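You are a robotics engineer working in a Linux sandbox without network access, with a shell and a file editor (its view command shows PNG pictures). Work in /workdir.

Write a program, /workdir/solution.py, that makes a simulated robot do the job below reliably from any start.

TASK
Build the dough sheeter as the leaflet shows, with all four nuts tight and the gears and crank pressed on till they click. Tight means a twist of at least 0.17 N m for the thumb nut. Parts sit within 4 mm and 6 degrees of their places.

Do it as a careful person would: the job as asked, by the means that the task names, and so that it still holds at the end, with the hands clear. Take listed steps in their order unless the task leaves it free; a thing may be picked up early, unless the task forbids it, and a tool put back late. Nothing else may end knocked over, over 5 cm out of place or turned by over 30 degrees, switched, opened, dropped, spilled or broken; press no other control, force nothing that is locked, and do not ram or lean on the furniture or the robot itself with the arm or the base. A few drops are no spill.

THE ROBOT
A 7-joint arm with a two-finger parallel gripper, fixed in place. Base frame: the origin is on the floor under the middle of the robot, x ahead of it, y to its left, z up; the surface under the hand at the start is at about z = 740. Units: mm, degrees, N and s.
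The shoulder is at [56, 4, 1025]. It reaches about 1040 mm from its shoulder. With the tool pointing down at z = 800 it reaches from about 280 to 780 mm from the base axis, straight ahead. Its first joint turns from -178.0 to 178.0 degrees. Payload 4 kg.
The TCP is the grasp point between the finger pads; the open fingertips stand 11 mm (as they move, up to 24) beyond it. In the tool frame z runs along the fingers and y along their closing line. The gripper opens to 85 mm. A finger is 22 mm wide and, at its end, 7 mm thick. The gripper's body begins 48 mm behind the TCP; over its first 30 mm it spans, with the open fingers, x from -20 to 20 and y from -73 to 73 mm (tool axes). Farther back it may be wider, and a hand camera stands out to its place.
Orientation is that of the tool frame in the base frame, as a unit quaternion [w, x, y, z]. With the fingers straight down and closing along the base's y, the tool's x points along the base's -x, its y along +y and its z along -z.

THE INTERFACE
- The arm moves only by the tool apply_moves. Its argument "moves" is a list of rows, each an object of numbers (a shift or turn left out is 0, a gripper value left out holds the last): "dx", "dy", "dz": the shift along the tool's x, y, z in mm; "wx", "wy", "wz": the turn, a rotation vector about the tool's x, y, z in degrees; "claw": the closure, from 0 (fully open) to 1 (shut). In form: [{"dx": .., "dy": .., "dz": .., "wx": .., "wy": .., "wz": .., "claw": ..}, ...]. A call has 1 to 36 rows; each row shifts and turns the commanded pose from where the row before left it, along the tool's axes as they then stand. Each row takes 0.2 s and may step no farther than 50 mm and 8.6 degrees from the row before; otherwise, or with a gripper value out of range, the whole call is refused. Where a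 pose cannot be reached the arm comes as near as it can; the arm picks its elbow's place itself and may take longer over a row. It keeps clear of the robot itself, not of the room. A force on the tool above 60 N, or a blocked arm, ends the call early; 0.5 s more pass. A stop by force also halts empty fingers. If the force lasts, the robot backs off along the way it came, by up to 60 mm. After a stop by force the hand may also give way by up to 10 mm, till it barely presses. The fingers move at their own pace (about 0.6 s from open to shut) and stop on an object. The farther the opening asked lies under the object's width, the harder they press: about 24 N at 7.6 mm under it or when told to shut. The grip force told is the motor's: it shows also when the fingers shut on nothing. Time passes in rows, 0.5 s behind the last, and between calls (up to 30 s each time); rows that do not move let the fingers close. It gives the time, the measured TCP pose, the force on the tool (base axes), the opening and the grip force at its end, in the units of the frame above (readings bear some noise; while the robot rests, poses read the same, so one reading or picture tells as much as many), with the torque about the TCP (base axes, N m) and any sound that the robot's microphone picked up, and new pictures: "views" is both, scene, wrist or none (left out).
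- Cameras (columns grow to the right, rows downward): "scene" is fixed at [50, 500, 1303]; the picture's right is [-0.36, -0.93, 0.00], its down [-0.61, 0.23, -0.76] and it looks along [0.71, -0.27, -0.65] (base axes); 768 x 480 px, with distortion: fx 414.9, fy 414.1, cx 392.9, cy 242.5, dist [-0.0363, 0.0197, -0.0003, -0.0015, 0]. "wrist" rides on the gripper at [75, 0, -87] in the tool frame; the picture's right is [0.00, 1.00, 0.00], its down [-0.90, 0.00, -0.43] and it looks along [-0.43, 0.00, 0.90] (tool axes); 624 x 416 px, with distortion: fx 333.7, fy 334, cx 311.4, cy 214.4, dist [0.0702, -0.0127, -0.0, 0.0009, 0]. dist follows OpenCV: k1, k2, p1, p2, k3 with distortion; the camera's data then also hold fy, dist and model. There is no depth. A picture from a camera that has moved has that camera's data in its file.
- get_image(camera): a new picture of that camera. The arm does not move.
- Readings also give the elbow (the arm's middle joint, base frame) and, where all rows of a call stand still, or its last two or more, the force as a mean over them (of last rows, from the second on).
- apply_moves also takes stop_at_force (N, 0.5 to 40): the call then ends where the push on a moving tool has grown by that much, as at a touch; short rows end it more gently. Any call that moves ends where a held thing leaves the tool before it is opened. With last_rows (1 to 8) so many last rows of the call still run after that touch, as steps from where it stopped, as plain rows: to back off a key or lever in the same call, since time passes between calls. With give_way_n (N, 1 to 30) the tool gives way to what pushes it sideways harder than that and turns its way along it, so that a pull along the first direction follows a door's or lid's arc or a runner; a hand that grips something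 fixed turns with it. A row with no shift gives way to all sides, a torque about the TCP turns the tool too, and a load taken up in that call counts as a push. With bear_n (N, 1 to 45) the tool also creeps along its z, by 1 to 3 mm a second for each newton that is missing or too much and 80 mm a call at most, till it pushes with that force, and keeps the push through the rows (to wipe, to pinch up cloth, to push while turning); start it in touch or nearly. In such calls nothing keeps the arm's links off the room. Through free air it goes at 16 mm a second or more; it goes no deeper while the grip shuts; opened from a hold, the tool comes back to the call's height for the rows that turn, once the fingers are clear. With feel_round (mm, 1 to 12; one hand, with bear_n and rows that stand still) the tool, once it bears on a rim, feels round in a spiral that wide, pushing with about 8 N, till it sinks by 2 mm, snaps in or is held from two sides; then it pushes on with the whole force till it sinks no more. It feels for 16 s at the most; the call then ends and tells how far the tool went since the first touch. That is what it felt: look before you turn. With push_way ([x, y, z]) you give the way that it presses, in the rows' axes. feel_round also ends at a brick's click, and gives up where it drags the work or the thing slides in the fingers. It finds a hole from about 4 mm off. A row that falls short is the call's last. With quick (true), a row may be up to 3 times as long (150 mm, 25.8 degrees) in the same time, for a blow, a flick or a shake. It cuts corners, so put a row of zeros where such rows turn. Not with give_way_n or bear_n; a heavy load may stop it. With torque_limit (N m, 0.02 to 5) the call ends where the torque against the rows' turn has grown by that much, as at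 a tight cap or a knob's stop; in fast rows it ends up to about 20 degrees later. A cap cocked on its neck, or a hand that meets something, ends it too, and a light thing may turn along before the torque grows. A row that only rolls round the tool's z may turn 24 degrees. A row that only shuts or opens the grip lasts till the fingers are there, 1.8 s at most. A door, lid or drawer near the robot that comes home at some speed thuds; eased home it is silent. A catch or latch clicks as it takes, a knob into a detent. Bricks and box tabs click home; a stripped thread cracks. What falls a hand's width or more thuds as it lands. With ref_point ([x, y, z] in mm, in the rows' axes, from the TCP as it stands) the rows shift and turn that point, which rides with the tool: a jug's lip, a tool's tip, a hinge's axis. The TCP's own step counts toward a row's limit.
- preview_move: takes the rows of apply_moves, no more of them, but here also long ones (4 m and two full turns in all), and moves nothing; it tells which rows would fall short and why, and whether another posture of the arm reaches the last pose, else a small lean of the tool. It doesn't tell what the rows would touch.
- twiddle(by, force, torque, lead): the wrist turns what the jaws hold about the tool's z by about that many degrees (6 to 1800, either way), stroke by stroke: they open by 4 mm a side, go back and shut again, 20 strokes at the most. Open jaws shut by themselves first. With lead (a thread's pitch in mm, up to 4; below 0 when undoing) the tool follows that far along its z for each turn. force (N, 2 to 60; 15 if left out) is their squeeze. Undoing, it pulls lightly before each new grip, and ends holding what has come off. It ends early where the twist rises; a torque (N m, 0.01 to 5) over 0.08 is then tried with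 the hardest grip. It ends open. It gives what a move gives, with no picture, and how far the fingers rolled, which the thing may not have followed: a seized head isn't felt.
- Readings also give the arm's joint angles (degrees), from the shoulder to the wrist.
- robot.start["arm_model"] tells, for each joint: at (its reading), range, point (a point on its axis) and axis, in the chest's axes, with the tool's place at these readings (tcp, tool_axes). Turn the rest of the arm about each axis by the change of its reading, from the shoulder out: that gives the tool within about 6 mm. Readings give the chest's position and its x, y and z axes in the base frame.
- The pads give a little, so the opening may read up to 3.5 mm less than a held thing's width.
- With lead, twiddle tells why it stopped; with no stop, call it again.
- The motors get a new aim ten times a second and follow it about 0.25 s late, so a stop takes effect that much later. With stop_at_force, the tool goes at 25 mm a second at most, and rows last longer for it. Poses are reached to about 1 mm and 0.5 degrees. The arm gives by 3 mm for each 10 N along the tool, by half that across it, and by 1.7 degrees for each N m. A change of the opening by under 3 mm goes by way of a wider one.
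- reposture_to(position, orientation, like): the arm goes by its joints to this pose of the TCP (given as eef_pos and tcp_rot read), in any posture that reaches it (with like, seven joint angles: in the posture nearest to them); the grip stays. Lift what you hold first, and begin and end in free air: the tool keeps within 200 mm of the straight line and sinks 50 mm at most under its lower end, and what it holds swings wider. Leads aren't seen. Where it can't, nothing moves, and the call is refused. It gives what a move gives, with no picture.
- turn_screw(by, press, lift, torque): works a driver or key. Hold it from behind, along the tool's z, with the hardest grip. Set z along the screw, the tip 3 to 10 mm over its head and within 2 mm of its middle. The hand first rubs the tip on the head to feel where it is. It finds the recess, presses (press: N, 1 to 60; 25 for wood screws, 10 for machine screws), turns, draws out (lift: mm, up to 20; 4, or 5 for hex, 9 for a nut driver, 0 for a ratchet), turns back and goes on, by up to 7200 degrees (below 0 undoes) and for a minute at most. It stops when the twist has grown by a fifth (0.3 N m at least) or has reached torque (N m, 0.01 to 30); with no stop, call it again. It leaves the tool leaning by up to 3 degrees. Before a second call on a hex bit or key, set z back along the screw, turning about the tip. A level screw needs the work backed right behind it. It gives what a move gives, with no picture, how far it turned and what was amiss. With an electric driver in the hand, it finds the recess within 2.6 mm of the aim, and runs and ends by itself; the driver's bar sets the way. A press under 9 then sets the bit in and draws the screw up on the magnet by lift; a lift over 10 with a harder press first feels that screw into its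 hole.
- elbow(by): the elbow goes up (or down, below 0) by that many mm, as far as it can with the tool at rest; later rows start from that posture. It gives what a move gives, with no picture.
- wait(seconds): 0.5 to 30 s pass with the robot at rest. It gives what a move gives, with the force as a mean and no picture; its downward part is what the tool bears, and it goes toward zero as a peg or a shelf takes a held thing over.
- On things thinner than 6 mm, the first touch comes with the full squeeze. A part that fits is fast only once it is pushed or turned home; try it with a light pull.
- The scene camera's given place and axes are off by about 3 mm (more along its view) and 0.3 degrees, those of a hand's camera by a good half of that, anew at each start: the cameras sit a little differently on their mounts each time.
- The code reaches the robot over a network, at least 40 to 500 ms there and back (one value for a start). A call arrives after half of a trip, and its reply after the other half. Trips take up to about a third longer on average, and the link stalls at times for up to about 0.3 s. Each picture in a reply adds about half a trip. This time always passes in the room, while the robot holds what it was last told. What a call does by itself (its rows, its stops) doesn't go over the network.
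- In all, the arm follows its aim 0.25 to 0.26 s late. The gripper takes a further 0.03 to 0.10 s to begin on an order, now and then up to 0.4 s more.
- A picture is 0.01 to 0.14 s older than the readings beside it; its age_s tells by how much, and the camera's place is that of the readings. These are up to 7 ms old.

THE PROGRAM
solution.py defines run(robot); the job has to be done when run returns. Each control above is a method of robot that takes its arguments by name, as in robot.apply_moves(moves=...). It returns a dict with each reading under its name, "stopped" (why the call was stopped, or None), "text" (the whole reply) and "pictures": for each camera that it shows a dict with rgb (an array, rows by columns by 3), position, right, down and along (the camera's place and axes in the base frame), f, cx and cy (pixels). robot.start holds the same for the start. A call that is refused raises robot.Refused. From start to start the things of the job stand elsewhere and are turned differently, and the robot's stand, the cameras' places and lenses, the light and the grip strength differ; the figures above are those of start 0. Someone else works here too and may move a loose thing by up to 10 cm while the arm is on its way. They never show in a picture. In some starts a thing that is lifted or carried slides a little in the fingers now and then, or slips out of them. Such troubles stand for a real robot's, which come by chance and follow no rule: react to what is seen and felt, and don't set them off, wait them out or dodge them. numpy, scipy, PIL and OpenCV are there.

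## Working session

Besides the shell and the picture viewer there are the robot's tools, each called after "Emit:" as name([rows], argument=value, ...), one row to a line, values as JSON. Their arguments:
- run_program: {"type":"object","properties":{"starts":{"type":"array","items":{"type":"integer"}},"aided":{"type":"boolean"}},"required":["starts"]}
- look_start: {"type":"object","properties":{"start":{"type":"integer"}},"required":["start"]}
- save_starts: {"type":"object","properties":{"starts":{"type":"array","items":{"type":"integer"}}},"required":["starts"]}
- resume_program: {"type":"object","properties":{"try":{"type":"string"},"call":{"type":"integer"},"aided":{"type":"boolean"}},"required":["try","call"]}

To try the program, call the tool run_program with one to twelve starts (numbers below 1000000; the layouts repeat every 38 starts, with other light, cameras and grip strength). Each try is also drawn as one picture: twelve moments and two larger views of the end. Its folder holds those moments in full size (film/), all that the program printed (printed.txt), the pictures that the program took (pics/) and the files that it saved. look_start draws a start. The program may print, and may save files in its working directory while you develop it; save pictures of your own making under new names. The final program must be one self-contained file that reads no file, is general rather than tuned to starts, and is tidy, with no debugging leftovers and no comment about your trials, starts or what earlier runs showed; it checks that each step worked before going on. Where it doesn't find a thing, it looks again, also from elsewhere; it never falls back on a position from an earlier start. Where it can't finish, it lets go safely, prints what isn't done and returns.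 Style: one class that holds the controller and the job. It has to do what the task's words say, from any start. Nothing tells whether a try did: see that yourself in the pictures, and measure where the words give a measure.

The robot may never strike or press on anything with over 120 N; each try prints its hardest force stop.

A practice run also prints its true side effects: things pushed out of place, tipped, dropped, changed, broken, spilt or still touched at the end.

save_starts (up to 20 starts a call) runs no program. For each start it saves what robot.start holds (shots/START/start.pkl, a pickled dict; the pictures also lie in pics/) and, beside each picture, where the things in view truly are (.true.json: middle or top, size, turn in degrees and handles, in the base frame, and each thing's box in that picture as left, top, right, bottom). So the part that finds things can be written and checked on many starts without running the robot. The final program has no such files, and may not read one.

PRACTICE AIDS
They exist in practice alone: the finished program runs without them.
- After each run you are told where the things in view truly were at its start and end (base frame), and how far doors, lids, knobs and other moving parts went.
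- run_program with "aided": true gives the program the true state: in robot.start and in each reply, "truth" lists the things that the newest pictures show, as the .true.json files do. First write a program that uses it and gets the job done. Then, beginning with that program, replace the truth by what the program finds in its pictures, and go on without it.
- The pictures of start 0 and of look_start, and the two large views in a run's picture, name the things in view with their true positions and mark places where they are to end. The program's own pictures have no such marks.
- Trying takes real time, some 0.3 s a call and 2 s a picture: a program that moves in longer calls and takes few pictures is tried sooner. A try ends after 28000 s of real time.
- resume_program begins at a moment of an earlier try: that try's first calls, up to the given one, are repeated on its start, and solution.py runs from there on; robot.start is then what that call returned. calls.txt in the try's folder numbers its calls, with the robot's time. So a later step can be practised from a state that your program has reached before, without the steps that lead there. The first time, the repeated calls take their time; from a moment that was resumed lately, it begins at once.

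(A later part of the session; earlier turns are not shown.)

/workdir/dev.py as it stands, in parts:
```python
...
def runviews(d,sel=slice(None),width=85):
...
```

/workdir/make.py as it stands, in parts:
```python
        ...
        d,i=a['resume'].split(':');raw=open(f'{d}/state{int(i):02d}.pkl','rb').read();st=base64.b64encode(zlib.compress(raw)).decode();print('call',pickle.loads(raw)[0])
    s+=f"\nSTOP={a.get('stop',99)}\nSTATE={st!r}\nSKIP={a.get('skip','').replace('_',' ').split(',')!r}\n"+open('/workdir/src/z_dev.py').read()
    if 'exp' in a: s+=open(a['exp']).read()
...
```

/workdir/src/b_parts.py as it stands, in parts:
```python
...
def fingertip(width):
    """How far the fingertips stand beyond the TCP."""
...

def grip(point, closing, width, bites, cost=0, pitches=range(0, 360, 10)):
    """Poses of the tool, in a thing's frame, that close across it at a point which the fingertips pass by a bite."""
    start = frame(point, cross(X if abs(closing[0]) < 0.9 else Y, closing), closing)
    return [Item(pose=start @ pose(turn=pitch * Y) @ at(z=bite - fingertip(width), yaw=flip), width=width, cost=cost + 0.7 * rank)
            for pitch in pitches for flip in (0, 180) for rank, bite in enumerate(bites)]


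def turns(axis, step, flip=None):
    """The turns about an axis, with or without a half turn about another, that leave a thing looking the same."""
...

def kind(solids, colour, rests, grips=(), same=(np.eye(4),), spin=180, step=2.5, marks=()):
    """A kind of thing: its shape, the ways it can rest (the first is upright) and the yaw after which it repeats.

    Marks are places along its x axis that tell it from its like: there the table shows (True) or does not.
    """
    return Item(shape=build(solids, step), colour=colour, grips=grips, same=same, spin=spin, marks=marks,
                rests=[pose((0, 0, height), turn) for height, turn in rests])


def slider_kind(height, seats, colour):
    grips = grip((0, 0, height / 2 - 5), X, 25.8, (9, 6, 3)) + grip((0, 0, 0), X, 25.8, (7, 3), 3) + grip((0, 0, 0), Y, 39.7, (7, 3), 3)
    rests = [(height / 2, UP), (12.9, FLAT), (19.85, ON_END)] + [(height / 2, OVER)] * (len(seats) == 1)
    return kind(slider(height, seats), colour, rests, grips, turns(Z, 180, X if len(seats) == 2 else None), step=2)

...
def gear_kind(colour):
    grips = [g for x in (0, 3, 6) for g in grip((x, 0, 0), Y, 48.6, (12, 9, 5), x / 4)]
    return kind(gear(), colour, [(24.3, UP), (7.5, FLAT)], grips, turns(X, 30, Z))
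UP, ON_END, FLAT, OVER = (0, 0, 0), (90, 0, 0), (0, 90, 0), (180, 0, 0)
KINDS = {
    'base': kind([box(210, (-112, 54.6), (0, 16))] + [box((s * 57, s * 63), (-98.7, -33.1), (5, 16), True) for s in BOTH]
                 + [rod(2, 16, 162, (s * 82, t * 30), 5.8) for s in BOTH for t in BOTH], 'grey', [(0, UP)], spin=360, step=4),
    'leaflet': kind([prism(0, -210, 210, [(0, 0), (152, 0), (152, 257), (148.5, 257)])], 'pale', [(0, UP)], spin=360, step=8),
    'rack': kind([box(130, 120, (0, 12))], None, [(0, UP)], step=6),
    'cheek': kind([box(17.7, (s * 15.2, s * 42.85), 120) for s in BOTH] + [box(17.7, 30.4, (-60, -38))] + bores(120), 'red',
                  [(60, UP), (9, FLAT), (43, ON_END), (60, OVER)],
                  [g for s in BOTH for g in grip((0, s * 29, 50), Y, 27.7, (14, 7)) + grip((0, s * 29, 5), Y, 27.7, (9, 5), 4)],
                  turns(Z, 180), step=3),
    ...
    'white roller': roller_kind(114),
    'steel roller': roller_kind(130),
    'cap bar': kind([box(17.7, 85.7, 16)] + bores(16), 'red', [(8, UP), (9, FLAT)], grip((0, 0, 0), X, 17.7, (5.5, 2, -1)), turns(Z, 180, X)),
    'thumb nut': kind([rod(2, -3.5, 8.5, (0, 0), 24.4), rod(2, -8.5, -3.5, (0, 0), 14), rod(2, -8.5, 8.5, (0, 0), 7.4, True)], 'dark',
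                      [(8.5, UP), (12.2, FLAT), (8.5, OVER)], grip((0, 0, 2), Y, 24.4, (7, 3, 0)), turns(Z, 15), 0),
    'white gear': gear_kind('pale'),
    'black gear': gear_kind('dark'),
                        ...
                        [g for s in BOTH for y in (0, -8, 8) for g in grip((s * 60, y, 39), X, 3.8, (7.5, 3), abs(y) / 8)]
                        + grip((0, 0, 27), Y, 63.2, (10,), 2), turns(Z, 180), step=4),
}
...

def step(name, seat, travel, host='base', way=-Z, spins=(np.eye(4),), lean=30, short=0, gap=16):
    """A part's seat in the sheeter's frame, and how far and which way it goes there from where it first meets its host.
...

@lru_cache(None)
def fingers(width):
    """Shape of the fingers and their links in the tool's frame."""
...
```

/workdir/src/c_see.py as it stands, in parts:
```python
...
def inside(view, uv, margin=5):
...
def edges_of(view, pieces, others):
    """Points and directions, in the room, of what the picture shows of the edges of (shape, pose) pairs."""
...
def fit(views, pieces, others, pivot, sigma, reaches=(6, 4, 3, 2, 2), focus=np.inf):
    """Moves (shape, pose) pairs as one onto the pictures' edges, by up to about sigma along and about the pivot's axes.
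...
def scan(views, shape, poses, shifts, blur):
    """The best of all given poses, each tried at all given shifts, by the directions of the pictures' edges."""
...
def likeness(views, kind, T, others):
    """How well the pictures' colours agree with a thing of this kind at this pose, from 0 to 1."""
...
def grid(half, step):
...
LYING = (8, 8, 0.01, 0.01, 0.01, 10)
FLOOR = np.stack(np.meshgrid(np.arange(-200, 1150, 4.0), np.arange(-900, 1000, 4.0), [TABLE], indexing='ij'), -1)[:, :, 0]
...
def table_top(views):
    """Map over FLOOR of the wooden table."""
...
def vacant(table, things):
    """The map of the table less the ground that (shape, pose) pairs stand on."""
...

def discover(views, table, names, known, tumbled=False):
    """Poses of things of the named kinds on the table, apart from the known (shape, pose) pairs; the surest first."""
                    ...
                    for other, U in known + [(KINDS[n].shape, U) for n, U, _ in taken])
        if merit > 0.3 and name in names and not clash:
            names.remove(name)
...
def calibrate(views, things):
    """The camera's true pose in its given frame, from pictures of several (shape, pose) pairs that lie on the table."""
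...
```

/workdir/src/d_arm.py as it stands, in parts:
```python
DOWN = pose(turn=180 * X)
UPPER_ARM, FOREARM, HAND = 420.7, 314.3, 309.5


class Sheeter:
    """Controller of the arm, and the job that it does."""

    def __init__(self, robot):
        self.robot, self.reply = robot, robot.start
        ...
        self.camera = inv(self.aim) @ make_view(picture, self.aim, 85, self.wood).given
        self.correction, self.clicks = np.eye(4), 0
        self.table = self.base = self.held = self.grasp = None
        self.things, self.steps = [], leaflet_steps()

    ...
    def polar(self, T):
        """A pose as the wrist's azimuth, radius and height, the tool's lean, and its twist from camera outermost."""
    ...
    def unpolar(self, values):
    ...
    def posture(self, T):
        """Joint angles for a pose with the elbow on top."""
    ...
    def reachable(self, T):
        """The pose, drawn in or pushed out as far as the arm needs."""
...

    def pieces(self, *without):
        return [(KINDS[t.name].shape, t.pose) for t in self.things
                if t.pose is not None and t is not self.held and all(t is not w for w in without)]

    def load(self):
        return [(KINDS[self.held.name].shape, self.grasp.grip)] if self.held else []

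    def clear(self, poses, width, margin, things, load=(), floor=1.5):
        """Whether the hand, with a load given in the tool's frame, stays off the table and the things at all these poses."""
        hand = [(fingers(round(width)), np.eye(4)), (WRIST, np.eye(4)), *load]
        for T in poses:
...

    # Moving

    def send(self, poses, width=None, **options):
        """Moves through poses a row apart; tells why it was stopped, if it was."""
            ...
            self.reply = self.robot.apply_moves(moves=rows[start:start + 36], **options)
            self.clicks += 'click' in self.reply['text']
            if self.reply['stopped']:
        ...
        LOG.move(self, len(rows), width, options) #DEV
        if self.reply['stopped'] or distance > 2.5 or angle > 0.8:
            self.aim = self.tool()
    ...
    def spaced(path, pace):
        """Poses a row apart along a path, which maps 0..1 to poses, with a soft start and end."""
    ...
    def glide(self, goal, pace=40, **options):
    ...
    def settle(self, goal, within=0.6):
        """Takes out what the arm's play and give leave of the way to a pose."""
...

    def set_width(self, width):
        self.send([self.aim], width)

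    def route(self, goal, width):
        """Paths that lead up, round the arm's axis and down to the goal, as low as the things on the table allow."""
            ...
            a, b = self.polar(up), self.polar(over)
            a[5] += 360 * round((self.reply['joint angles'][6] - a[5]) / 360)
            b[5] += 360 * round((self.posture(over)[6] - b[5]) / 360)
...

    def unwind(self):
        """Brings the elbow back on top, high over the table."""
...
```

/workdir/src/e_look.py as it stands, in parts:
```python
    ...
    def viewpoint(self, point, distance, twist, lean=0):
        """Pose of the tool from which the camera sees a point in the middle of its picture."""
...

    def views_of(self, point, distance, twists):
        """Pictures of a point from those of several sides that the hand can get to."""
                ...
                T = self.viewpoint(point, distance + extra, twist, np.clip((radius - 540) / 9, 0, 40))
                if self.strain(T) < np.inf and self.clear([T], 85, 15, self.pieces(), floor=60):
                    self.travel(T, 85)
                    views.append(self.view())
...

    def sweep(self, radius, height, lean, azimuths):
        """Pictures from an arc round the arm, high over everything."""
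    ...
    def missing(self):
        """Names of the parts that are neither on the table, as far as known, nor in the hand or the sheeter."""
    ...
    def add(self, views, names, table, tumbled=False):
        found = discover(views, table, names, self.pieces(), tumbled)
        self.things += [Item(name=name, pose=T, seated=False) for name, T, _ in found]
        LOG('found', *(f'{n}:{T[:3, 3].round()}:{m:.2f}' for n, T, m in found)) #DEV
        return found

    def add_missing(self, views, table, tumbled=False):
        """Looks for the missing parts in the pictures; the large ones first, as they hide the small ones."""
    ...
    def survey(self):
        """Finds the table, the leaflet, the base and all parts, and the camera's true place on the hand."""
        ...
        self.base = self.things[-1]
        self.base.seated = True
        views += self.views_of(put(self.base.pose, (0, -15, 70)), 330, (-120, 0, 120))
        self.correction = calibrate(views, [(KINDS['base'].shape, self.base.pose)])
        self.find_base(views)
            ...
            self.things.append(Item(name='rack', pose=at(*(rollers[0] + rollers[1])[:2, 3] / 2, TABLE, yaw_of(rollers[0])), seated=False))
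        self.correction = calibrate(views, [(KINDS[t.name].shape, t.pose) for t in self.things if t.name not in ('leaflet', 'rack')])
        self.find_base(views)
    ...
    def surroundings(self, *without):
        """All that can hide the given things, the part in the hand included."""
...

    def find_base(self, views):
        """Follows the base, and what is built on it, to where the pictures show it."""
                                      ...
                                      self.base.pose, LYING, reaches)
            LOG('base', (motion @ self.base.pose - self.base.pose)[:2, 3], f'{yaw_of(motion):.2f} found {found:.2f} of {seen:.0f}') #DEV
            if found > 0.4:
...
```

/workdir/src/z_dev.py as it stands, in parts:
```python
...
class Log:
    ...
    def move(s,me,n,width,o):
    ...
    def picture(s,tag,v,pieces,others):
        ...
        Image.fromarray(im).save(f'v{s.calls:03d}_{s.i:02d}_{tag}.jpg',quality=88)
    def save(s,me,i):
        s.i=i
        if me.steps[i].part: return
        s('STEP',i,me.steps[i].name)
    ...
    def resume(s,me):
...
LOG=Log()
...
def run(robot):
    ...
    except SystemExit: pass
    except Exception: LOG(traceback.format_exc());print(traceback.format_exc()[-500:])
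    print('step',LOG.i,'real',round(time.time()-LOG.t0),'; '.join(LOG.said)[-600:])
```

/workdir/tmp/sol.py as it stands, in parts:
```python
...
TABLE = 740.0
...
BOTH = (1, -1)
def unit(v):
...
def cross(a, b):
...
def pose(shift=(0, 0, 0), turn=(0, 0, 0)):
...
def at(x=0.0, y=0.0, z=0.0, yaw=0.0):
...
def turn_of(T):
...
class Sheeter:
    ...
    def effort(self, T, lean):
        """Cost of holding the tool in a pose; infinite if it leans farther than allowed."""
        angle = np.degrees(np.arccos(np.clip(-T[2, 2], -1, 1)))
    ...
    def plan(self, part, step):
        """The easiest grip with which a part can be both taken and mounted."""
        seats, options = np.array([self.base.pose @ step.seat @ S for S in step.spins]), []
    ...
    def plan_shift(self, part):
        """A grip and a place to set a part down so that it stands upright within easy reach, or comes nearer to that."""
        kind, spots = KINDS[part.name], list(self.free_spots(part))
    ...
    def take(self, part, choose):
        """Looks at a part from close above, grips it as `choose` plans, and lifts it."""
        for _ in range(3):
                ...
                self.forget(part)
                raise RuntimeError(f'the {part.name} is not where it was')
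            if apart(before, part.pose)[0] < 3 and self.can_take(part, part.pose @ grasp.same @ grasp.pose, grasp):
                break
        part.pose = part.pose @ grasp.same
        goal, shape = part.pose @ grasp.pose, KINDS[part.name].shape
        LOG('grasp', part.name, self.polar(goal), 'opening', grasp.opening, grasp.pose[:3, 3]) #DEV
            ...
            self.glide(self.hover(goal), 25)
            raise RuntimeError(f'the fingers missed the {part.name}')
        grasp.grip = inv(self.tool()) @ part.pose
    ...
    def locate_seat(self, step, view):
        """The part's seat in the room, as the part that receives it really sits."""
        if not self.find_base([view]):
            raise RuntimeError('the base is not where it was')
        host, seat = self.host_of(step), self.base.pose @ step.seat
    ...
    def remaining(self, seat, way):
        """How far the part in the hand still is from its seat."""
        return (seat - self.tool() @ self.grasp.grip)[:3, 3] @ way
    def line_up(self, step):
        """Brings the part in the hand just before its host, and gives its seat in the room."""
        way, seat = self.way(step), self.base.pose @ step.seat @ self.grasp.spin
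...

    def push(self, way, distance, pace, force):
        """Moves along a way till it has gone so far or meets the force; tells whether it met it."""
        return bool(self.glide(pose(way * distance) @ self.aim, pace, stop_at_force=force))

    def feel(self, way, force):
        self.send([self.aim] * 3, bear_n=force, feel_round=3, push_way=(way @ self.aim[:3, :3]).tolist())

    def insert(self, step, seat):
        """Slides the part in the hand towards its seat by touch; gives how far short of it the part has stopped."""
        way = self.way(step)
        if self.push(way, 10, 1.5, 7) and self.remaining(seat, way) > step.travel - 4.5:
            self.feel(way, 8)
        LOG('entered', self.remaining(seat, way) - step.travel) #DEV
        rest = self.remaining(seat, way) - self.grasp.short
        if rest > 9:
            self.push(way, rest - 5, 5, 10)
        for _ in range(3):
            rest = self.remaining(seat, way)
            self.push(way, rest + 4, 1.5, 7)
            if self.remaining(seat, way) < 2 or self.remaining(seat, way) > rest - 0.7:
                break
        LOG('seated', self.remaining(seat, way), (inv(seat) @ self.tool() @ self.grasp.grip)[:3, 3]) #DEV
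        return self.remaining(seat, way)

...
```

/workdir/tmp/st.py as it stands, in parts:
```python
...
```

```bash
cd /workdir && cp -r src src_v1 && python3 - <<'E'
p='src/b_parts.py';s=open(p).read()
s=s.replace('''def grip(point, closing, width, bites, cost=0, pitches=range(0, 360, 10)):
    """Poses of the tool, in a thing's frame, that close across it at a point which the fingertips pass by a bite."""
    start = frame(point, cross(X if abs(closing[0]) < 0.9 else Y, closing), closing)
    return [Item(pose=start @ pose(turn=pitch * Y) @ at(z=bite - fingertip(width), yaw=flip), width=width, cost=cost + 0.7 * rank)
            for pitch in pitches for flip in (0, 180) for rank, bite in enumerate(bites)]
''','''def grip(point, closing, width, bites, cost=0, pitches=range(0, 360, 10), rough=False):
    """Poses of the tool, in a thing's frame, that close across it at a point which the fingertips pass by a bite.

    A rough grip serves only to set a thing down elsewhere.
    """
    start = frame(point, cross(X if abs(closing[0]) < 0.8 else Y, closing), closing)
    return [Item(pose=start @ pose(turn=pitch * Y) @ at(z=bite - fingertip(width), yaw=flip), width=width, cost=cost + 0.7 * rank, rough=rough)
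            for pitch in pitches for flip in (0, 180) for rank, bite in enumerate(bites)]
''')
s=s.replace('''spin=180, step=2.5, marks=()):''','''spin=180, step=2.5, marks=(), props=()):''')
s=s.replace('''    Marks are places along its x axis that tell it from its like: there the table shows (True) or does not.
    """
    return Item(shape=build(solids, step), colour=colour, grips=grips, same=same, spin=spin, marks=marks,
                rests=[pose((0, 0, height), turn) for height, turn in rests])
''','''    Marks are places along its x axis that tell it from its like: there the table shows (True) or does not.
    Props are poses on an edge from which it tips upright by itself.
    """
    rests, props = ([pose((0, 0, height), turn) for height, turn in ways] for ways in (rests, props))
    return Item(shape=build(solids, step), colour=colour, grips=grips, same=same, spin=spin, marks=marks, rests=rests, props=props)
''')
s=s.replace('''    grips = grip((0, 0, height / 2 - 5), X, 25.8, (9, 6, 3)) + grip((0, 0, 0), X, 25.8, (7, 3), 3) + grip((0, 0, 0), Y, 39.7, (7, 3), 3)
''','''    grips = (grip((0, 0, height / 2 - 5), X, 25.8, (9, 6, 3)) + grip((0, 0, 0), X, 25.8, (7, 3), 3, rough=True)
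             + grip((0, 0, 0), Y, 39.7, (7, 3, 0, -3), 3, rough=True))
''')
s=s.replace('''for x in (0, 3, 6) for g in grip((x, 0, 0), Y, 48.6, (12, 9, 5), x / 4)]''','''for x in (0, 3, 6) for g in grip((x, 0, 0), Y, 48.6, (12, 9, 5, 2), x / 4)]''')
s=s.replace('''[g for s in BOTH for g in grip((0, s * 29, 50), Y, 27.7, (14, 7)) + grip((0, s * 29, 5), Y, 27.7, (9, 5), 4)],''',
'''[g for s in BOTH for g in grip((0, s * 29, 50), Y, 27.7, (14, 7)) + grip((0, s * 29, 50), X, 17.7, (14, 7), 2)
                   + grip((0, s * 29, 0), Y, 27.7, (6, 2, -1), 4, rough=True) + grip((0, s * 29, 0), X, 17.7, (9, 3), 4, rough=True)],''')
s=s.replace('''[(8, UP), (9, FLAT)], grip((0, 0, 0), X, 17.7, (5.5, 2, -1)), turns(Z, 180, X)),''',
'''[(8, UP), (9, FLAT)],
                    grip((0, 0, 0), X, 17.7, (5.5, 2, -1)) + grip((0, 0, 0), Z, 16, (-4,), 0, (0, 180), True)
                    + [g for a in (-24, -12, 12, 24) for g in grip((0, 0, 0), put(pose(turn=a * Y), X), 19.5, (1.5, -1), 5, (0, 180), True)],
                    turns(Z, 180, X), props=[(15.5, (0, 38, 0))]),''')
s=s.replace("grip((0, 0, 2), Y, 24.4, (7, 3, 0)), turns(Z, 15), 0)","grip((0, 0, 2), Y, 24.4, (7, 3, 0, -2)), turns(Z, 15), 0)")
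s=s.replace("+ grip((0, 0, 27), Y, 63.2, (10,), 2), turns(Z, 180), step=4),","+ [g for s in BOTH for g in grip((s * 60, 0, 0), X, 3.8, (0,), 3, rough=True) + grip((s * 52, 0, 27), Y, 63.2, (8,), 3, rough=True)],\n                        turns(Z, 180), step=4),")
i=s.index("def step(name");j=s.index("@lru_cache")
s=s[:i]+'''def step(name, seat, travel, host='base', way=-Z, spins=(np.eye(4),), lean=30, short=0, gap=16, thread=0):
    """A part's seat in the sheeter's frame, and how far and which way it goes there from where it first meets its host.

    The tool may lean by so many degrees there and may have to let go so many mm short of the seat. The part is
    lined up a gap before its host, and is screwed along the last mm of its way if there is a thread.
    """
    return Item(name=name, seat=at(*seat) @ at(z=0.6), travel=travel, host=host, way=way, spins=spins, lean=lean, short=short,
                gap=gap, thread=thread, snaps=way[0] != 0, part=None)


def leaflet_steps():
    sides = (-82, 82)
    return [*(step('cheek', (x, 0, 76), 146) for x in sides),
            *(step('bronze bearing', (x, 0, 48), 98, 'cheek', short=28) for x in sides),
            step('white roller', (0, 0, 58.3), 22, 'bronze bearing'),
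            *(step('gap block', (x, 0, 79.5), 78, 'cheek') for x in sides),
            step('steel roller', (0, 0, 101.3), 22, 'gap block'),
            *(step('top bearing', (x, 0, 118), 35, 'cheek') for x in sides),
            *(step('cap bar', (x, 0, 144), 26) for x in sides),
            *(step('thumb nut', (x, y, 160.5), 10, spins=turns(Z, 30), lean=1, thread=5.7) for x in sides for y in (-30, 30)),
            step('white gear', (106, 0, 58.3), 15.5, 'white roller', -X, [pose(turn=a * X) for a in (0, -30, 30)], 50, gap=26),
            step('black gear', (106, 0, 101.3), 31.5, 'steel roller', -X, [pose(turn=a * X) for a in (-15, 15, -45, 45)], 50, gap=12),
            step('crank', (121.5, 0, 101.3), 16, 'steel roller', -X, turns(X, 15), 40, gap=12),
            step('feed bridge', (0, -65.9, 50), 11)]


'''+s[j:]
open(p,'w').write(s)

p='src/d_arm.py';s=open(p).read()
s=s.replace("""        self.correction, self.clicks = np.eye(4), 0
        self.table = self.base = self.held = self.grasp = None
""","""        self.correction, self.clicks = np.eye(4), 0
        self.table = self.base = self.held = self.grasp = self.last_seen = None
""")
s=s.replace("self.clicks += 'click' in self.reply['text']","self.clicks += 'snap' in self.reply['text'] or 'click' in self.reply['text']")
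s=s.replace("if self.reply['stopped'] or distance > 2.5 or angle > 0.8:","if self.reply['stopped'] or 'bear_n' in options or distance > 2.5 or angle > 0.8:")
s=s.replace('''    def pieces(self, *without):
        return [(KINDS[t.name].shape, t.pose) for t in self.things
                if t.pose is not None and t is not self.held and all(t is not w for w in without)]
''','''    def pieces(self, *without):
        """The things on the table as (shape, pose) pairs."""
        return [piece(t) for t in self.things if all(t is not other for other in (self.held, *without))]

    def loose(self):
        return [t for t in self.things if KINDS[t.name].grips and not t.seated and t is not self.held]

    def built(self):
        return [t for t in self.things if t.seated]
''')
s=s.replace('''UPPER_ARM, FOREARM, HAND = 420.7, 314.3, 309.5
''','''UPPER_ARM, FOREARM, HAND = 420.7, 314.3, 309.5
STIFFNESS = np.array([1.7, 1.7, 3.3])


def piece(thing):
    return KINDS[thing.name].shape, thing.pose
''')
s=s.replace('''    # Moving

''','''    def open_above(self, T, width, things, load=()):
        """Whether the hand can come down to a pose from high above."""
        return self.clear([self.reachable(at(z=rise) @ T) for rise in (0, 25, 55, 95, 150)], width, 4, things, load)

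    # Moving

''')
s=s.replace('''    def set_width(self, width):
        self.send([self.aim], width)
''','''    def push(self, way, distance, pace, force):
        """Moves along a way till it has gone so far or meets the force; tells whether it met it."""
        return bool(self.glide(pose(way * distance) @ self.aim, pace, stop_at_force=force))

    def relax(self):
        """Gives way till nothing pushes on the tool."""
        force = np.array(self.reply['force']) @ self.aim[:3, :3]
        if np.linalg.norm(force) > 3:
            self.send([self.aim @ pose(force / STIFFNESS)])
            self.aim = self.tool()

    def set_width(self, width):
        self.send([self.aim], width)

    def hover(self, T):
        return self.reachable(T @ at(z=-95))

    def back_off(self):
        """Draws the hand straight back from a thing and opens it."""
        start, middle, end = self.aim, self.aim @ at(z=-35), self.hover(self.aim)
        self.send(self.spaced(lambda s: between(start, middle, s), 15) + self.spaced(lambda s: between(middle, end, s), 30))
        self.set_width(85)
''')
i=s.index("    def route(");j=s.index("    def unwind(")
s=s[:i]+'''    def routes(self, goal):
        """Ever higher paths, in three legs, that lead up, round the arm's axis and down to the goal."""
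        here = self.aim
        for rise, dip in product((0, 30, 60, 100, 140, 190, 250, 320), (0, 120)):
            height = max(here[2, 3], goal[2, 3]) + rise
            up, over = (self.reachable(at(z=height - T[2, 3]) @ T) for T in (here, goal))
            a, b = self.polar(up), self.polar(over)
            a[5] += 360 * round((self.reply['joint angles'][6] - a[5]) / 360)
            b[5] += 360 * round((self.posture(over)[6] - b[5]) / 360)
            if abs(b[5]) > 172 and a[5] * b[5] < 0:
                b[5] -= 360 * np.sign(b[5])
            paths = [lambda s: between(here, up, s),
                     lambda s: self.reachable(self.unpolar(a + s * (b - a) - (0, dip * np.sin(np.pi * s), 0, 0, 0, 0))),
                     lambda s: between(over, goal, s)]
            yield [self.spaced(path, 42) if apart(path(0), path(1)) > (0.01, 0) or path is paths[1] else [] for path in paths]

    def route(self, goal, width):
        """The lowest path to the goal that keeps off the things, and whether the first leg has to be felt out."""
        things, load, tight = self.pieces(), self.load(), None
        for up, across, down in self.routes(goal):
            floor = 130 if apart(across[0], across[-1])[0] > 80 else 15
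            if self.clear(across, width, 14, things, load, floor) and self.clear(down, width, 1, things, load):
                if self.clear(up[1:], self.width(), 1, things, load):
                    return [], up + across + down
                tight = tight or (up, across + down)
        if not tight:
            raise RuntimeError('there is no free way')
        return tight

    def travel(self, goal):
        """Goes to a pose in free air, with the hand open if it is empty, and comes to rest there."""
        width = None if self.held else 85
        for _ in range(3):
            if abs(self.reply['joint angles'][2]) > 50:
                self.reply = self.robot.elbow(by=300)
                LOG('elbow', self.reply['joint angles'], self.reply['elbow']) #DEV
            tight, free = self.route(goal, width or self.width())
            if tight and self.send(tight, stop_at_force=15):
                raise RuntimeError('the hand is caught')
            self.send(free + [goal], width)
            distance, angle = apart(goal, self.tool())
            if distance < 8 and angle < 2:
                return
            self.unwind()
        raise RuntimeError('the arm does not get there')

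'''+s[j:]
open(p,'w').write(s)

p='src/e_look.py';s=open(p).read()
s=s.replace("self.travel(T, 85)","self.travel(T)")
s=s.replace("if self.strain(T) < np.inf and self.clear([T], 85, 15, self.pieces(), floor=60):","if self.can_look(T):")
s=s.replace('''    def views_of(self''','''    def can_look(self, T):
        return self.strain(T) < np.inf and self.clear([T], 85, 15, self.pieces(), floor=60) and self.open_above(T, 85, self.pieces())

    def best_view(self, thing, view):
        """A new picture from the side that shows the most of a thing; `view` is any picture of the hand's camera."""
        def in_sight(T):
            sight = Item(**{**vars(view), 'pose': T @ self.camera, 'hand': [(fingers(85), T)]})
            return len(edges_of(sight, [piece(thing)], self.pieces(thing))[0])
        poses = [self.viewpoint(thing.pose[:3, 3], distance, twist) for distance in (230, 290) for twist in range(-150, 151, 30)]
        poses = [T for T in poses if self.can_look(T)]
        if poses:
            self.travel(max(poses, key=lambda T: in_sight(T) * (1 - apart(T, self.aim)[1] / 900)))
        return self.view()

    def views_of(self''')
s=s.replace("        found = discover(views, table, names, self.pieces(), tumbled)\n","        found = discover(views, table, names, self.pieces(*(t for t in self.things if t.name == 'rack')), tumbled)\n")
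s=s.replace('''        self.things += [Item(name=name, pose=T, seated=False) for name, T, _ in found]
        LOG('found', *(f'{n}:{T[:3, 3].round()}:{m:.2f}' for n, T, m in found)) #DEV
        return found
''','''        self.things += [Item(name=name, pose=T, seated=False) for name, T, _ in found]
        LOG('found', *(f'{n}:{T[:3, 3].round()}:{T[2, :3].round()}:{m:.2f}' for n, T, m in found)) #DEV
        return bool(found)
''')
s=s.replace('''        self.base.seated = True
''','''        self.base.seated, self.last_seen = True, self.base.pose[:3, 3]
''')
s=s.replace("views += self.views_of(put(self.base.pose, (0, -15, 70)), 330, (-120, 0, 120))","views += self.views_of_base()")
s=s.replace("self.correction = calibrate(views, [(KINDS['base'].shape, self.base.pose)])","self.correction = calibrate(views, [piece(self.base)])")
s=s.replace("calibrate(views, [(KINDS[t.name].shape, t.pose) for t in self.things if t.name not in ('leaflet', 'rack')])","calibrate(views, [piece(t) for t in (self.base, *self.loose())])")
s=s.replace('''    def sweep(self''','''    def views_of_base(self):
        return self.views_of(put(self.base.pose, (0, -15, 70)), 330, (-120, 0, 120))

    def sweep(self''')
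i=s.index("    def find_base(")
s=s[:i]+'''    def move_base(self, motion):
        for thing in self.built():
            thing.pose = motion @ thing.pose

    def find_base(self, views):
        """Follows the base, and what is built on it, to where the pictures show it; tells whether they do."""
        best = 0.25, None
        for reaches in ((5, 3, 2, 2, 2), (14, 10, 7, 5, 3, 2, 2)):
            motion, found, seen = fit(views, [piece(t) for t in self.built()], self.surroundings(*self.built()), self.base.pose, LYING, reaches)
            LOG('base', (motion @ self.base.pose - self.base.pose)[:2, 3], f'{yaw_of(motion):.2f} found {found:.2f} of {seen:.0f}') #DEV
            if found > best[0] + 0.07:
                best = found, motion
            if found > 0.45:
                break
        if best[1] is not None:
            self.move_base(best[1])
        return best[1] is not None

    def regain_base(self):
        """Finds the base from several sides, also if it has been moved far."""
        views = self.views_of_base()
        if not self.find_base(views):
            for _, T, _ in discover(views, self.table, ['base'], self.pieces(*self.built()), least=0.15):
                self.move_base(T @ inv(self.base.pose))
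            if not self.find_base(views):
                raise RuntimeError('the base is not in sight')

    def find_again(self, part, views):
        """Whether the pictures show a loose part where it is believed to be; its pose is refined if so."""
        kind, others = KINDS[part.name], self.surroundings(part)
        motion, found, seen = fit(views, [piece(part)], others, pose(part.pose[:3, 3]), LYING)
        merit = found * likeness(views, kind, motion @ part.pose, others)
        LOG('again', part.name, (motion @ part.pose - part.pose)[:2, 3], f'{yaw_of(motion):.2f} found {found:.2f} {merit:.2f} of {seen:.0f}') #DEV
        if merit > 0.38:
            part.pose = motion @ part.pose
        return merit > 0.38

    def forget(self, part):
        self.things = [t for t in self.things if t is not part]
        self.last_seen = part.pose[:3, 3]

    def lose(self):
        """Takes note that the part has left the hand."""
        self.held.pose = self.tool() @ self.grasp.grip
        self.forget(self.held)
        name, self.held = self.held.name, None
        raise RuntimeError(f'the {name} slipped out')

    def search(self):
        """Looks for the missing parts round the place where one was last seen, then all over the table."""
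        point = np.r_[self.last_seen[:2], TABLE]
        views = self.views_of(point, 360, (-70, 70))
        self.pick_out(views, self.table * (np.linalg.norm(FLOOR - point, axis=2) < 220))
        for sweep in ((550, 1170, 0, range(-64, 100, 14)), (560, 1100, 22, range(85, -60, -18))):
            if self.missing():
                views += self.sweep(*sweep)
                self.pick_out(views, self.table.copy())

    def pick_out(self, views, table):
        """Finds missing parts, however they lie, on a part of the table, and makes sure of each from close by."""
        for _ in range(2):
            count = len(self.things)
            self.add_missing(views, table, True)
            for thing in self.things[count:]:
                close = self.views_of(thing.pose[:3, 3], 230, (-60, 60))
                distance = np.linalg.norm(FLOOR[..., :2] - thing.pose[:2, 3], axis=2)
                if close:
                    self.forget(thing)
                    self.add(close, [thing.name], table * (distance < KINDS[thing.name].shape.radius + 30), True)
                table[distance < 20] = 0
'''
open(p,'w').write(s)
p='src/c_see.py';s=open(p).read()
s=s.replace("def discover(views, table, names, known, tumbled=False):","def discover(views, table, names, known, tumbled=False, least=0.3):").replace("if merit > 0.3 and name in names","if merit > least and name in names")
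open(p,'w').write(s)
E
cat > src/f_job.py <<'E'

    # Choosing a grip

    def way(self, step):
        return self.base.pose[:3, :3] @ step.way

    def effort(self, T, lean):
        """Cost of holding the tool in a pose; infinite if it leans farther than allowed."""
        angle = np.degrees(np.arccos(np.clip(-T[2, 2], -1, 1)))
        return np.inf if angle > lean + 0.5 else angle / 10 + self.strain(T)

    def takings(self, name, place):
        """For each grip that the arm reaches on a part at a place, the ways to take it as (cost, a pose that looks the same)."""
        alike = place @ np.array(KINDS[name].same)
        for grip in KINDS[name].grips:
            ways = [(self.effort(T @ grip.pose, 53), T) for T in alike[(alike @ grip.pose)[:, 2, 2] < -0.6]]
            ways = [way for way in ways if way[0] < np.inf]
            if ways:
                yield grip, ways

    def mountings(self, step):
        """The grips, and the turns of the part, with which the arm reaches a step's seat; the easiest first."""
        options, back = [], pose(-self.way(step) * (step.travel + step.gap))
        for spin, grip in product(step.spins, KINDS[step.name].grips):
            T = self.base.pose @ step.seat @ spin @ grip.pose
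            if T[2, 2] < -0.6 and not grip.rough and self.effort(T, step.lean) < np.inf:
                options.append(Item(cost=grip.cost + 1.5 * self.effort(T, step.lean) + self.strain(back @ T), grip=grip, spin=spin))
        return sorted((option for option in options if option.cost < np.inf), key=lambda option: option.cost)

    def can_take(self, part, place, grip):
        """The opening with which the hand can come down to a grip on a part at a place; None if it cannot."""
        T, own, others = place @ grip.pose, [(KINDS[part.name].shape, place)], self.pieces(part)
        for room in (16, 9) if self.clear([T], grip.width, 2, others) else ():
            path = [T, T @ at(z=-20), T @ at(z=-45)]
            if self.clear(path, grip.width + room, 3, others) and self.clear(path, grip.width + room, 1, own):
                return min(grip.width + room, 85) if self.open_above(self.hover(T), 85, others + own) else None
        return None

    def can_mount(self, step, spin, grip, things):
        """How far short of the seat the hand has to let go with a grip; None if the things keep it from mounting the part so."""
        T, way = self.base.pose @ step.seat @ spin @ grip.pose, self.way(step)
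        for short in range(0, step.short + 1, 2):
            last = pose(-way * short) @ T
            if self.clear([last, pose(-way * 12) @ last, last @ at(z=-35)], grip.width + 7, 1.5, things):
                load, first = [(KINDS[step.name].shape, inv(grip.pose))], pose(-way * (step.travel + step.gap)) @ T
                return short if self.open_above(first, grip.width, things, load) and self.clear([self.hover(last)], 85, 3, things) else None
        return None

    def plan(self, part, step):
        """The easiest grip with which a part can be both taken and mounted."""
        ways = {id(grip): found for grip, found in self.takings(part.name, part.pose)}
        options = [(mounting.cost + cost, mounting, T) for mounting in self.mountings(step) for cost, T in ways.get(id(mounting.grip), ())]
        shorts, openings = {}, {}
        for _, mounting, T in sorted(options, key=lambda option: option[0]):
            grip, key = mounting.grip, (id(mounting.grip), id(T))
            if id(mounting) not in shorts:
                shorts[id(mounting)] = self.can_mount(step, mounting.spin, grip, self.pieces(part))
            if shorts[id(mounting)] is not None:
                if key not in openings:
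                    openings[key] = self.can_take(part, T, grip)
                if openings[key]:
                    return Item(**vars(grip), opening=openings[key], same=inv(part.pose) @ T, spin=mounting.spin, short=shorts[id(mounting)])
        return None

    def free_spots(self, part):
        """Open places on the table within easy reach and away from the sheeter, the best first."""
        room = 4 * cv2.distanceTransform(vacant(self.table, self.pieces(part)), cv2.DIST_L2, 5) - KINDS[part.name].shape.radius
        radius = np.linalg.norm(FLOOR[..., :2] - self.shoulder[:2], axis=2)
        yard = np.linalg.norm(FLOOR - put(self.base.pose, (40, 0, 0)), axis=2)
        merit = (np.minimum(room, 70) - np.maximum(abs(radius - 480), 80) / 2 + np.minimum(yard, 300) / 4
                 - np.linalg.norm(FLOOR - part.pose[:3, 3], axis=2) / 25)
        merit[room < 10] = -np.inf
        for _ in range(4):
            if merit.max() > -np.inf:
                spot = FLOOR.reshape(-1, 3)[merit.argmax()]
                merit[np.linalg.norm(FLOOR - spot, axis=2) < 80] = -np.inf
                yield spot

    def can_right(self, name, place):
        """Whether a part that lies at a place can be set upright with one grip."""
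        goals = KINDS[name].rests[:1] + KINDS[name].props
        return any((goal @ grip.pose)[2, 2] < -0.6 for grip, _ in self.takings(name, place) for goal in goals)

    def plan_place(self, part, grip, rest, spots):
        """A place at one of the spots where the hand can set a part down in a given way, fit for what comes next."""
        final = any(rest is goal for goal in KINDS[part.name].rests[:1] + KINDS[part.name].props)
        for spot in spots:
            places = [(self.strain(T @ grip.pose), T) for T in (at(*spot, yaw) @ rest for yaw in range(0, 360, 20))]
            for strain, place in sorted(places, key=lambda option: option[0]):
                if strain < np.inf and self.can_take(part, place, grip) and (final or self.can_right(part.name, place)):
                    return place
        return None

    def plan_shift(self, part):
        """A grip and a place to set a part down so that it stands upright within easy reach, or comes nearer to that."""
        kind, spots, takings = KINDS[part.name], list(self.free_spots(part)), list(self.takings(part.name, part.pose))
        for rest in kind.rests[:1] + kind.props + kind.rests[1:]:
            fitting = [(grip, ways) for grip, ways in takings if (rest @ grip.pose)[2, 2] < -0.6 and self.clear([at(z=TABLE) @ rest @ grip.pose], grip.width + 9, 1, [])]
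            options = [(grip.cost + cost - 6 * (rest @ grip.pose)[2, 2], grip, T) for grip, ways in fitting for cost, T in ways]
            for _, grip, T in sorted(options, key=lambda option: option[0]):
                opening = self.can_take(part, T, grip)
                place = opening and self.plan_place(part, grip, rest, spots)
                if place is not None:
                    return Item(**vars(grip), opening=opening, same=inv(part.pose) @ T, place=place)
        return None

    # Taking and setting down

    def take(self, part, choose):
        """Looks at a part from close above, grips it as `choose` plans, and lifts it."""
        for _ in range(3):
            grasp, before = choose(), part.pose
            if grasp is None:
                raise RuntimeError(f'there is no grip on the {part.name}')
            self.travel(self.hover(part.pose @ grasp.same @ grasp.pose))
            view = self.view()
            seen = self.find_again(part, [view])
            LOG.picture('take', view, [piece(part)], self.pieces(part)) #DEV
            if not seen:
                self.forget(part)
                raise RuntimeError(f'the {part.name} is not where it was')
            if apart(before, part.pose)[0] < 3:
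                break
        part.pose = part.pose @ grasp.same
        self.close_on(part, grasp)
        self.glide(self.reachable(at(z=45) @ self.aim), 20)

    def close_on(self, part, grasp):
        """Comes down from just above a part and grips it."""
        goal = part.pose @ grasp.pose
        LOG('grasp', part.name, self.polar(goal), 'opening', grasp.opening, grasp.pose[:3, 3]) #DEV
        above = np.clip(fingertip(grasp.width) - put(inv(grasp.pose), KINDS[part.name].shape.skin)[:, 2].min() + 8, 20, 45)
        self.glide(goal @ at(z=-above), 25, width=grasp.opening)
        self.settle(goal @ at(z=-above), 1.5)
        blocked = self.glide(goal, 5, stop_at_force=10) and apart(goal, self.tool())[0] > 2.5
        if not blocked:
            self.set_width(0)
        if blocked or not -4.5 < self.width() - grasp.width < 3 or self.width() < 1:
            self.set_width(grasp.opening)
            self.back_off()
            raise RuntimeError(f'the fingers missed the {part.name}')
        grasp.grip = inv(self.tool()) @ part.pose
        grasp.grip[1, 3] = inv(grasp.pose)[1, 3]
        self.held, self.grasp = part, grasp

    def let_go(self, room):
        self.relax()
        part, self.held = self.held, None
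        part.pose = self.tool() @ self.grasp.grip
        self.set_width(min(self.grasp.width + room, 85))

    def set_down(self, place):
        part, goal = self.held, place @ inv(self.grasp.grip)
        self.travel(self.reachable(at(z=40) @ goal))
        self.glide(at(z=12) @ goal, 15)
        self.glide(at(z=-6) @ goal, 1.5, stop_at_force=4)
        self.let_go(9)
        part.pose = place
        self.back_off()

    def put_away(self):
        """Sets the part in the hand down on the table."""
        part, grip = self.held, Item(pose=inv(self.grasp.grip), width=self.grasp.width)
        part.pose, spots = self.tool() @ self.grasp.grip, list(self.free_spots(part))
        for rest in KINDS[part.name].rests:
            place = self.plan_place(part, grip, rest, spots)
            if place is not None:
                return self.set_down(place)
        self.set_down(self.grasp.origin)

    def shift(self, part):
        """Sets a part down in a better place, or else the nearest neighbour that may keep the fingers from it."""
        for thing in sorted(self.loose(), key=lambda t: apart(t.pose, part.pose)[0])[:3]:
            if self.plan_shift(thing):
                self.take(thing, lambda: self.plan_shift(thing))
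                return self.set_down(self.grasp.place)
        raise RuntimeError(f'there is no grip on the {part.name}')

    # Making room

    def mounting(self, step):
        """The easiest mounting that the things which cannot be moved allow."""
        fixed = self.pieces(*self.loose())
        return next((m for m in self.mountings(step) if self.can_mount(step, m.spin, m.grip, fixed) is not None), None)

    def make_room(self, part, step):
        """Does one thing towards a part's being mountable: moves what is in the way, the sheeter, or the part itself."""
        mounting = self.mounting(step)
        if mounting is None:
            shift = self.plan_drag()
            swept = [(KINDS['base'].shape, pose(share * shift) @ self.base.pose) for share in (0.5, 1)]
            blocking = [t for t in self.loose() if clearance(swept, [piece(t)], 15) < 15]
            return self.shift(blocking[0]) if blocking else self.drag(shift)
        blocking = [t for t in self.loose() if t is not part and self.can_mount(step, mounting.spin, mounting.grip, [piece(t)]) is None]
        self.shift(blocking[0] if blocking else part)

    def plan_drag(self):
        """The shortest shift of the sheeter on the table that gives the hand room for the steps that are left."""
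        fixed, shape = self.pieces(*self.built(), *self.loose()), KINDS['base'].shape
        for distance, angle in product((10, 30, 55, 85, 120), (180, 135, 225, 90, 270)):
            way = put(at(yaw=yaw_of(self.base.pose) + angle), X)
            end = pose(way * (distance + 12)) @ self.base.pose
            cells = np.int32((put(end, shape.skin) - FLOOR[0, 0])[:, :2] / 4)
            if self.table[cells[:, 0], cells[:, 1]].all() and clearance([(shape, end)], fixed, 8) >= 8:
                self.move_base(pose(way * distance))
                roomy = all(self.mounting(step) for step in self.steps if not step.part)
                self.move_base(pose(-way * distance))
                if roomy:
                    return way * (distance + 12)
        raise RuntimeError('there is no room round the sheeter')

    def drag(self, shift):
        """Slides the sheeter over the table by its upper roller."""
        LOG('drag', shift) #DEV
        options = [(grip.cost + cost + self.strain(pose(shift) @ T @ grip.pose), roller, grip, T) for roller in self.built()
                   if roller.name == 'steel roller' for grip, ways in self.takings(roller.name, roller.pose) for cost, T in ways]
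        for cost, roller, grip, T in sorted(options, key=lambda option: option[0]):
            opening = cost < np.inf and self.can_take(roller, T, grip)
            if opening:
                break
        else:
            raise RuntimeError('there is no grip on the sheeter')
        self.travel(self.hover(T @ grip.pose))
        self.close_on(Item(name=roller.name, pose=T), Item(**vars(grip), opening=opening))
        self.held, start = None, self.tool()
        for _ in range(2):
            rest = shift - (self.tool() - start)[:3, 3] * (1, 1, 0)
            if np.linalg.norm(rest) > 4:
                self.push(unit(rest), np.linalg.norm(rest), 4, 40)
        self.relax()
        self.move_base(pose((self.tool() - start)[:3, 3] * (1, 1, 0)))
        self.set_width(opening)
        self.back_off()
        self.regain_base()

    # Mounting

    def find_in_hand(self, view):
        """Measures how the part sits between the fingers; tells whether it has slid."""
        shape, tool, others = KINDS[self.held.name].shape, self.tool(), self.pieces()
        T, pivot = tool @ self.grasp.grip, tool @ at(z=12)
        motion, found, _ = fit([view], [(shape, T)], others, pivot, (1, 0.5, 0.15, 0.1, 0.15, 0.3), (5, 3, 2, 2))
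        near = best = motion @ T
        LOG('in hand', (inv(pivot) @ motion @ pivot)[:3, 3], turn_of(inv(pivot) @ motion @ pivot), f'found {found:.2f}') #DEV
        pitched = [pivot @ pose(turn=pitch * Y) @ inv(pivot) @ T for pitch in range(-24, 25, 3)]
        for guess in (T, scan([view], shape, pitched, grid(12, 1.5)[:, (0, 2, 1)] @ tool[:3, :3].T, 3)[0]):
            motion, merit, _ = fit([view], [(shape, guess)], others, pivot, (3, 0.5, 3, 0.3, 3, 0.5), (10, 6, 4, 3, 2, 2))
            pixels = [project(view, put(inv(view.pose) @ U, shape.bulk)) for U in (near, motion @ guess)]
            gone = np.linalg.norm(pixels[0] - pixels[1], axis=1)[inside(view, pixels[0])].mean()
            m = inv(pivot) @ motion @ guess @ inv(T) @ pivot; LOG('  wide', m[:3, 3], turn_of(m), f'found {merit:.2f} px {gone:.1f}') #DEV
            if merit > found + (0.12 if best is near else 0) and gone > 4:
                found, best = merit, motion @ guess
        LOG.picture('hand', view, [(shape, best)] + [piece(t) for t in self.built()], []) #DEV
        self.grasp.grip = inv(tool) @ best
        return best is not near

    def seat(self, step):
        return self.base.pose @ step.seat @ self.grasp.spin

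    def locate_seat(self, step, view):
        """The part's seat in the room, as the part that receives it really sits."""
        if not self.find_base([view]):
            raise RuntimeError('the base is not where it was')
        seat = self.seat(step)
        host = min((t for t in self.built() if t.name == step.host), key=lambda t: apart(t.pose, seat)[0])
        mouth = seat[:3, 3] + self.way(step) * ((KINDS[step.name].shape.skin @ step.way).max() - step.travel)
        motion, found, seen = fit([view], [piece(host)], self.surroundings(host), pose(mouth),
                                  (0.7, 0.7, 0.4 if step.snaps else 0.02, 0.02, 0.02, 0.3), (3, 2, 2), 45)
        LOG('host', host.name, (inv(seat) @ motion @ seat)[:3, 3], turn_of(motion), f'found {found:.2f} of {seen:.0f}') #DEV
        return motion @ seat

    def remaining(self, step, seat):
        """How far the part in the hand still is from its seat."""
        return (seat - self.tool() @ self.grasp.grip)[:3, 3] @ self.way(step)

    def line_up(self, step):
        """Brings the part in the hand just before its host, and gives its seat in the room."""
        back = -self.way(step)
        for _ in range(3):
            goal = pose(back * (step.travel + step.gap)) @ self.seat(step) @ inv(self.grasp.grip)
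            if apart(goal, self.aim) > (4, 0):
                self.travel(goal)
            view = self.view()
            if not self.find_in_hand(view):
                break
            LOG('TROUBLE', 'slid') #DEV
            self.grasp.short = self.can_mount(step, self.grasp.spin, Item(pose=inv(self.grasp.grip), width=self.grasp.width - 4), self.pieces())
            if self.grasp.short is None or self.strain(self.seat(step) @ inv(self.grasp.grip)) == np.inf:
                raise RuntimeError(f'the {step.name} has slid too far in the fingers')
        seat = self.locate_seat(step, view)
        goal = pose(back * (step.travel + 3)) @ seat @ inv(self.grasp.grip)
        self.glide(goal, 10, stop_at_force=10)
        self.settle(goal)
        return seat

    def insert(self, step, seat):
        """Slides the part in the hand to its seat by touch; tells whether it got as far as the hand can bring it."""
        way, clicks = self.way(step), self.clicks
        enough = max(self.grasp.short, step.thread) + 2
        if self.push(way, 10, 1.5, 7) and self.remaining(step, seat) > max(step.travel - 4.5, enough):
            self.send([self.aim] * 3, bear_n=8, feel_round=3, push_way=(way @ self.aim[:3, :3]).tolist())
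            self.relax()
        LOG('entered', self.remaining(step, seat) - step.travel) #DEV
        if self.remaining(step, seat) > enough + 7:
            self.push(way, self.remaining(step, seat) - enough - 3, 5, 10)
        for force in (7, 10, 13):
            if not step.thread or self.remaining(step, seat) > enough:
                self.push(way, self.remaining(step, seat) + 1.5 + force / 2, 1.5, force)
            LOG('seated', self.remaining(step, seat), (inv(seat) @ self.tool() @ self.grasp.grip)[:3, 3]) #DEV
            if self.clicks > clicks if step.snaps else self.remaining(step, seat) < enough:
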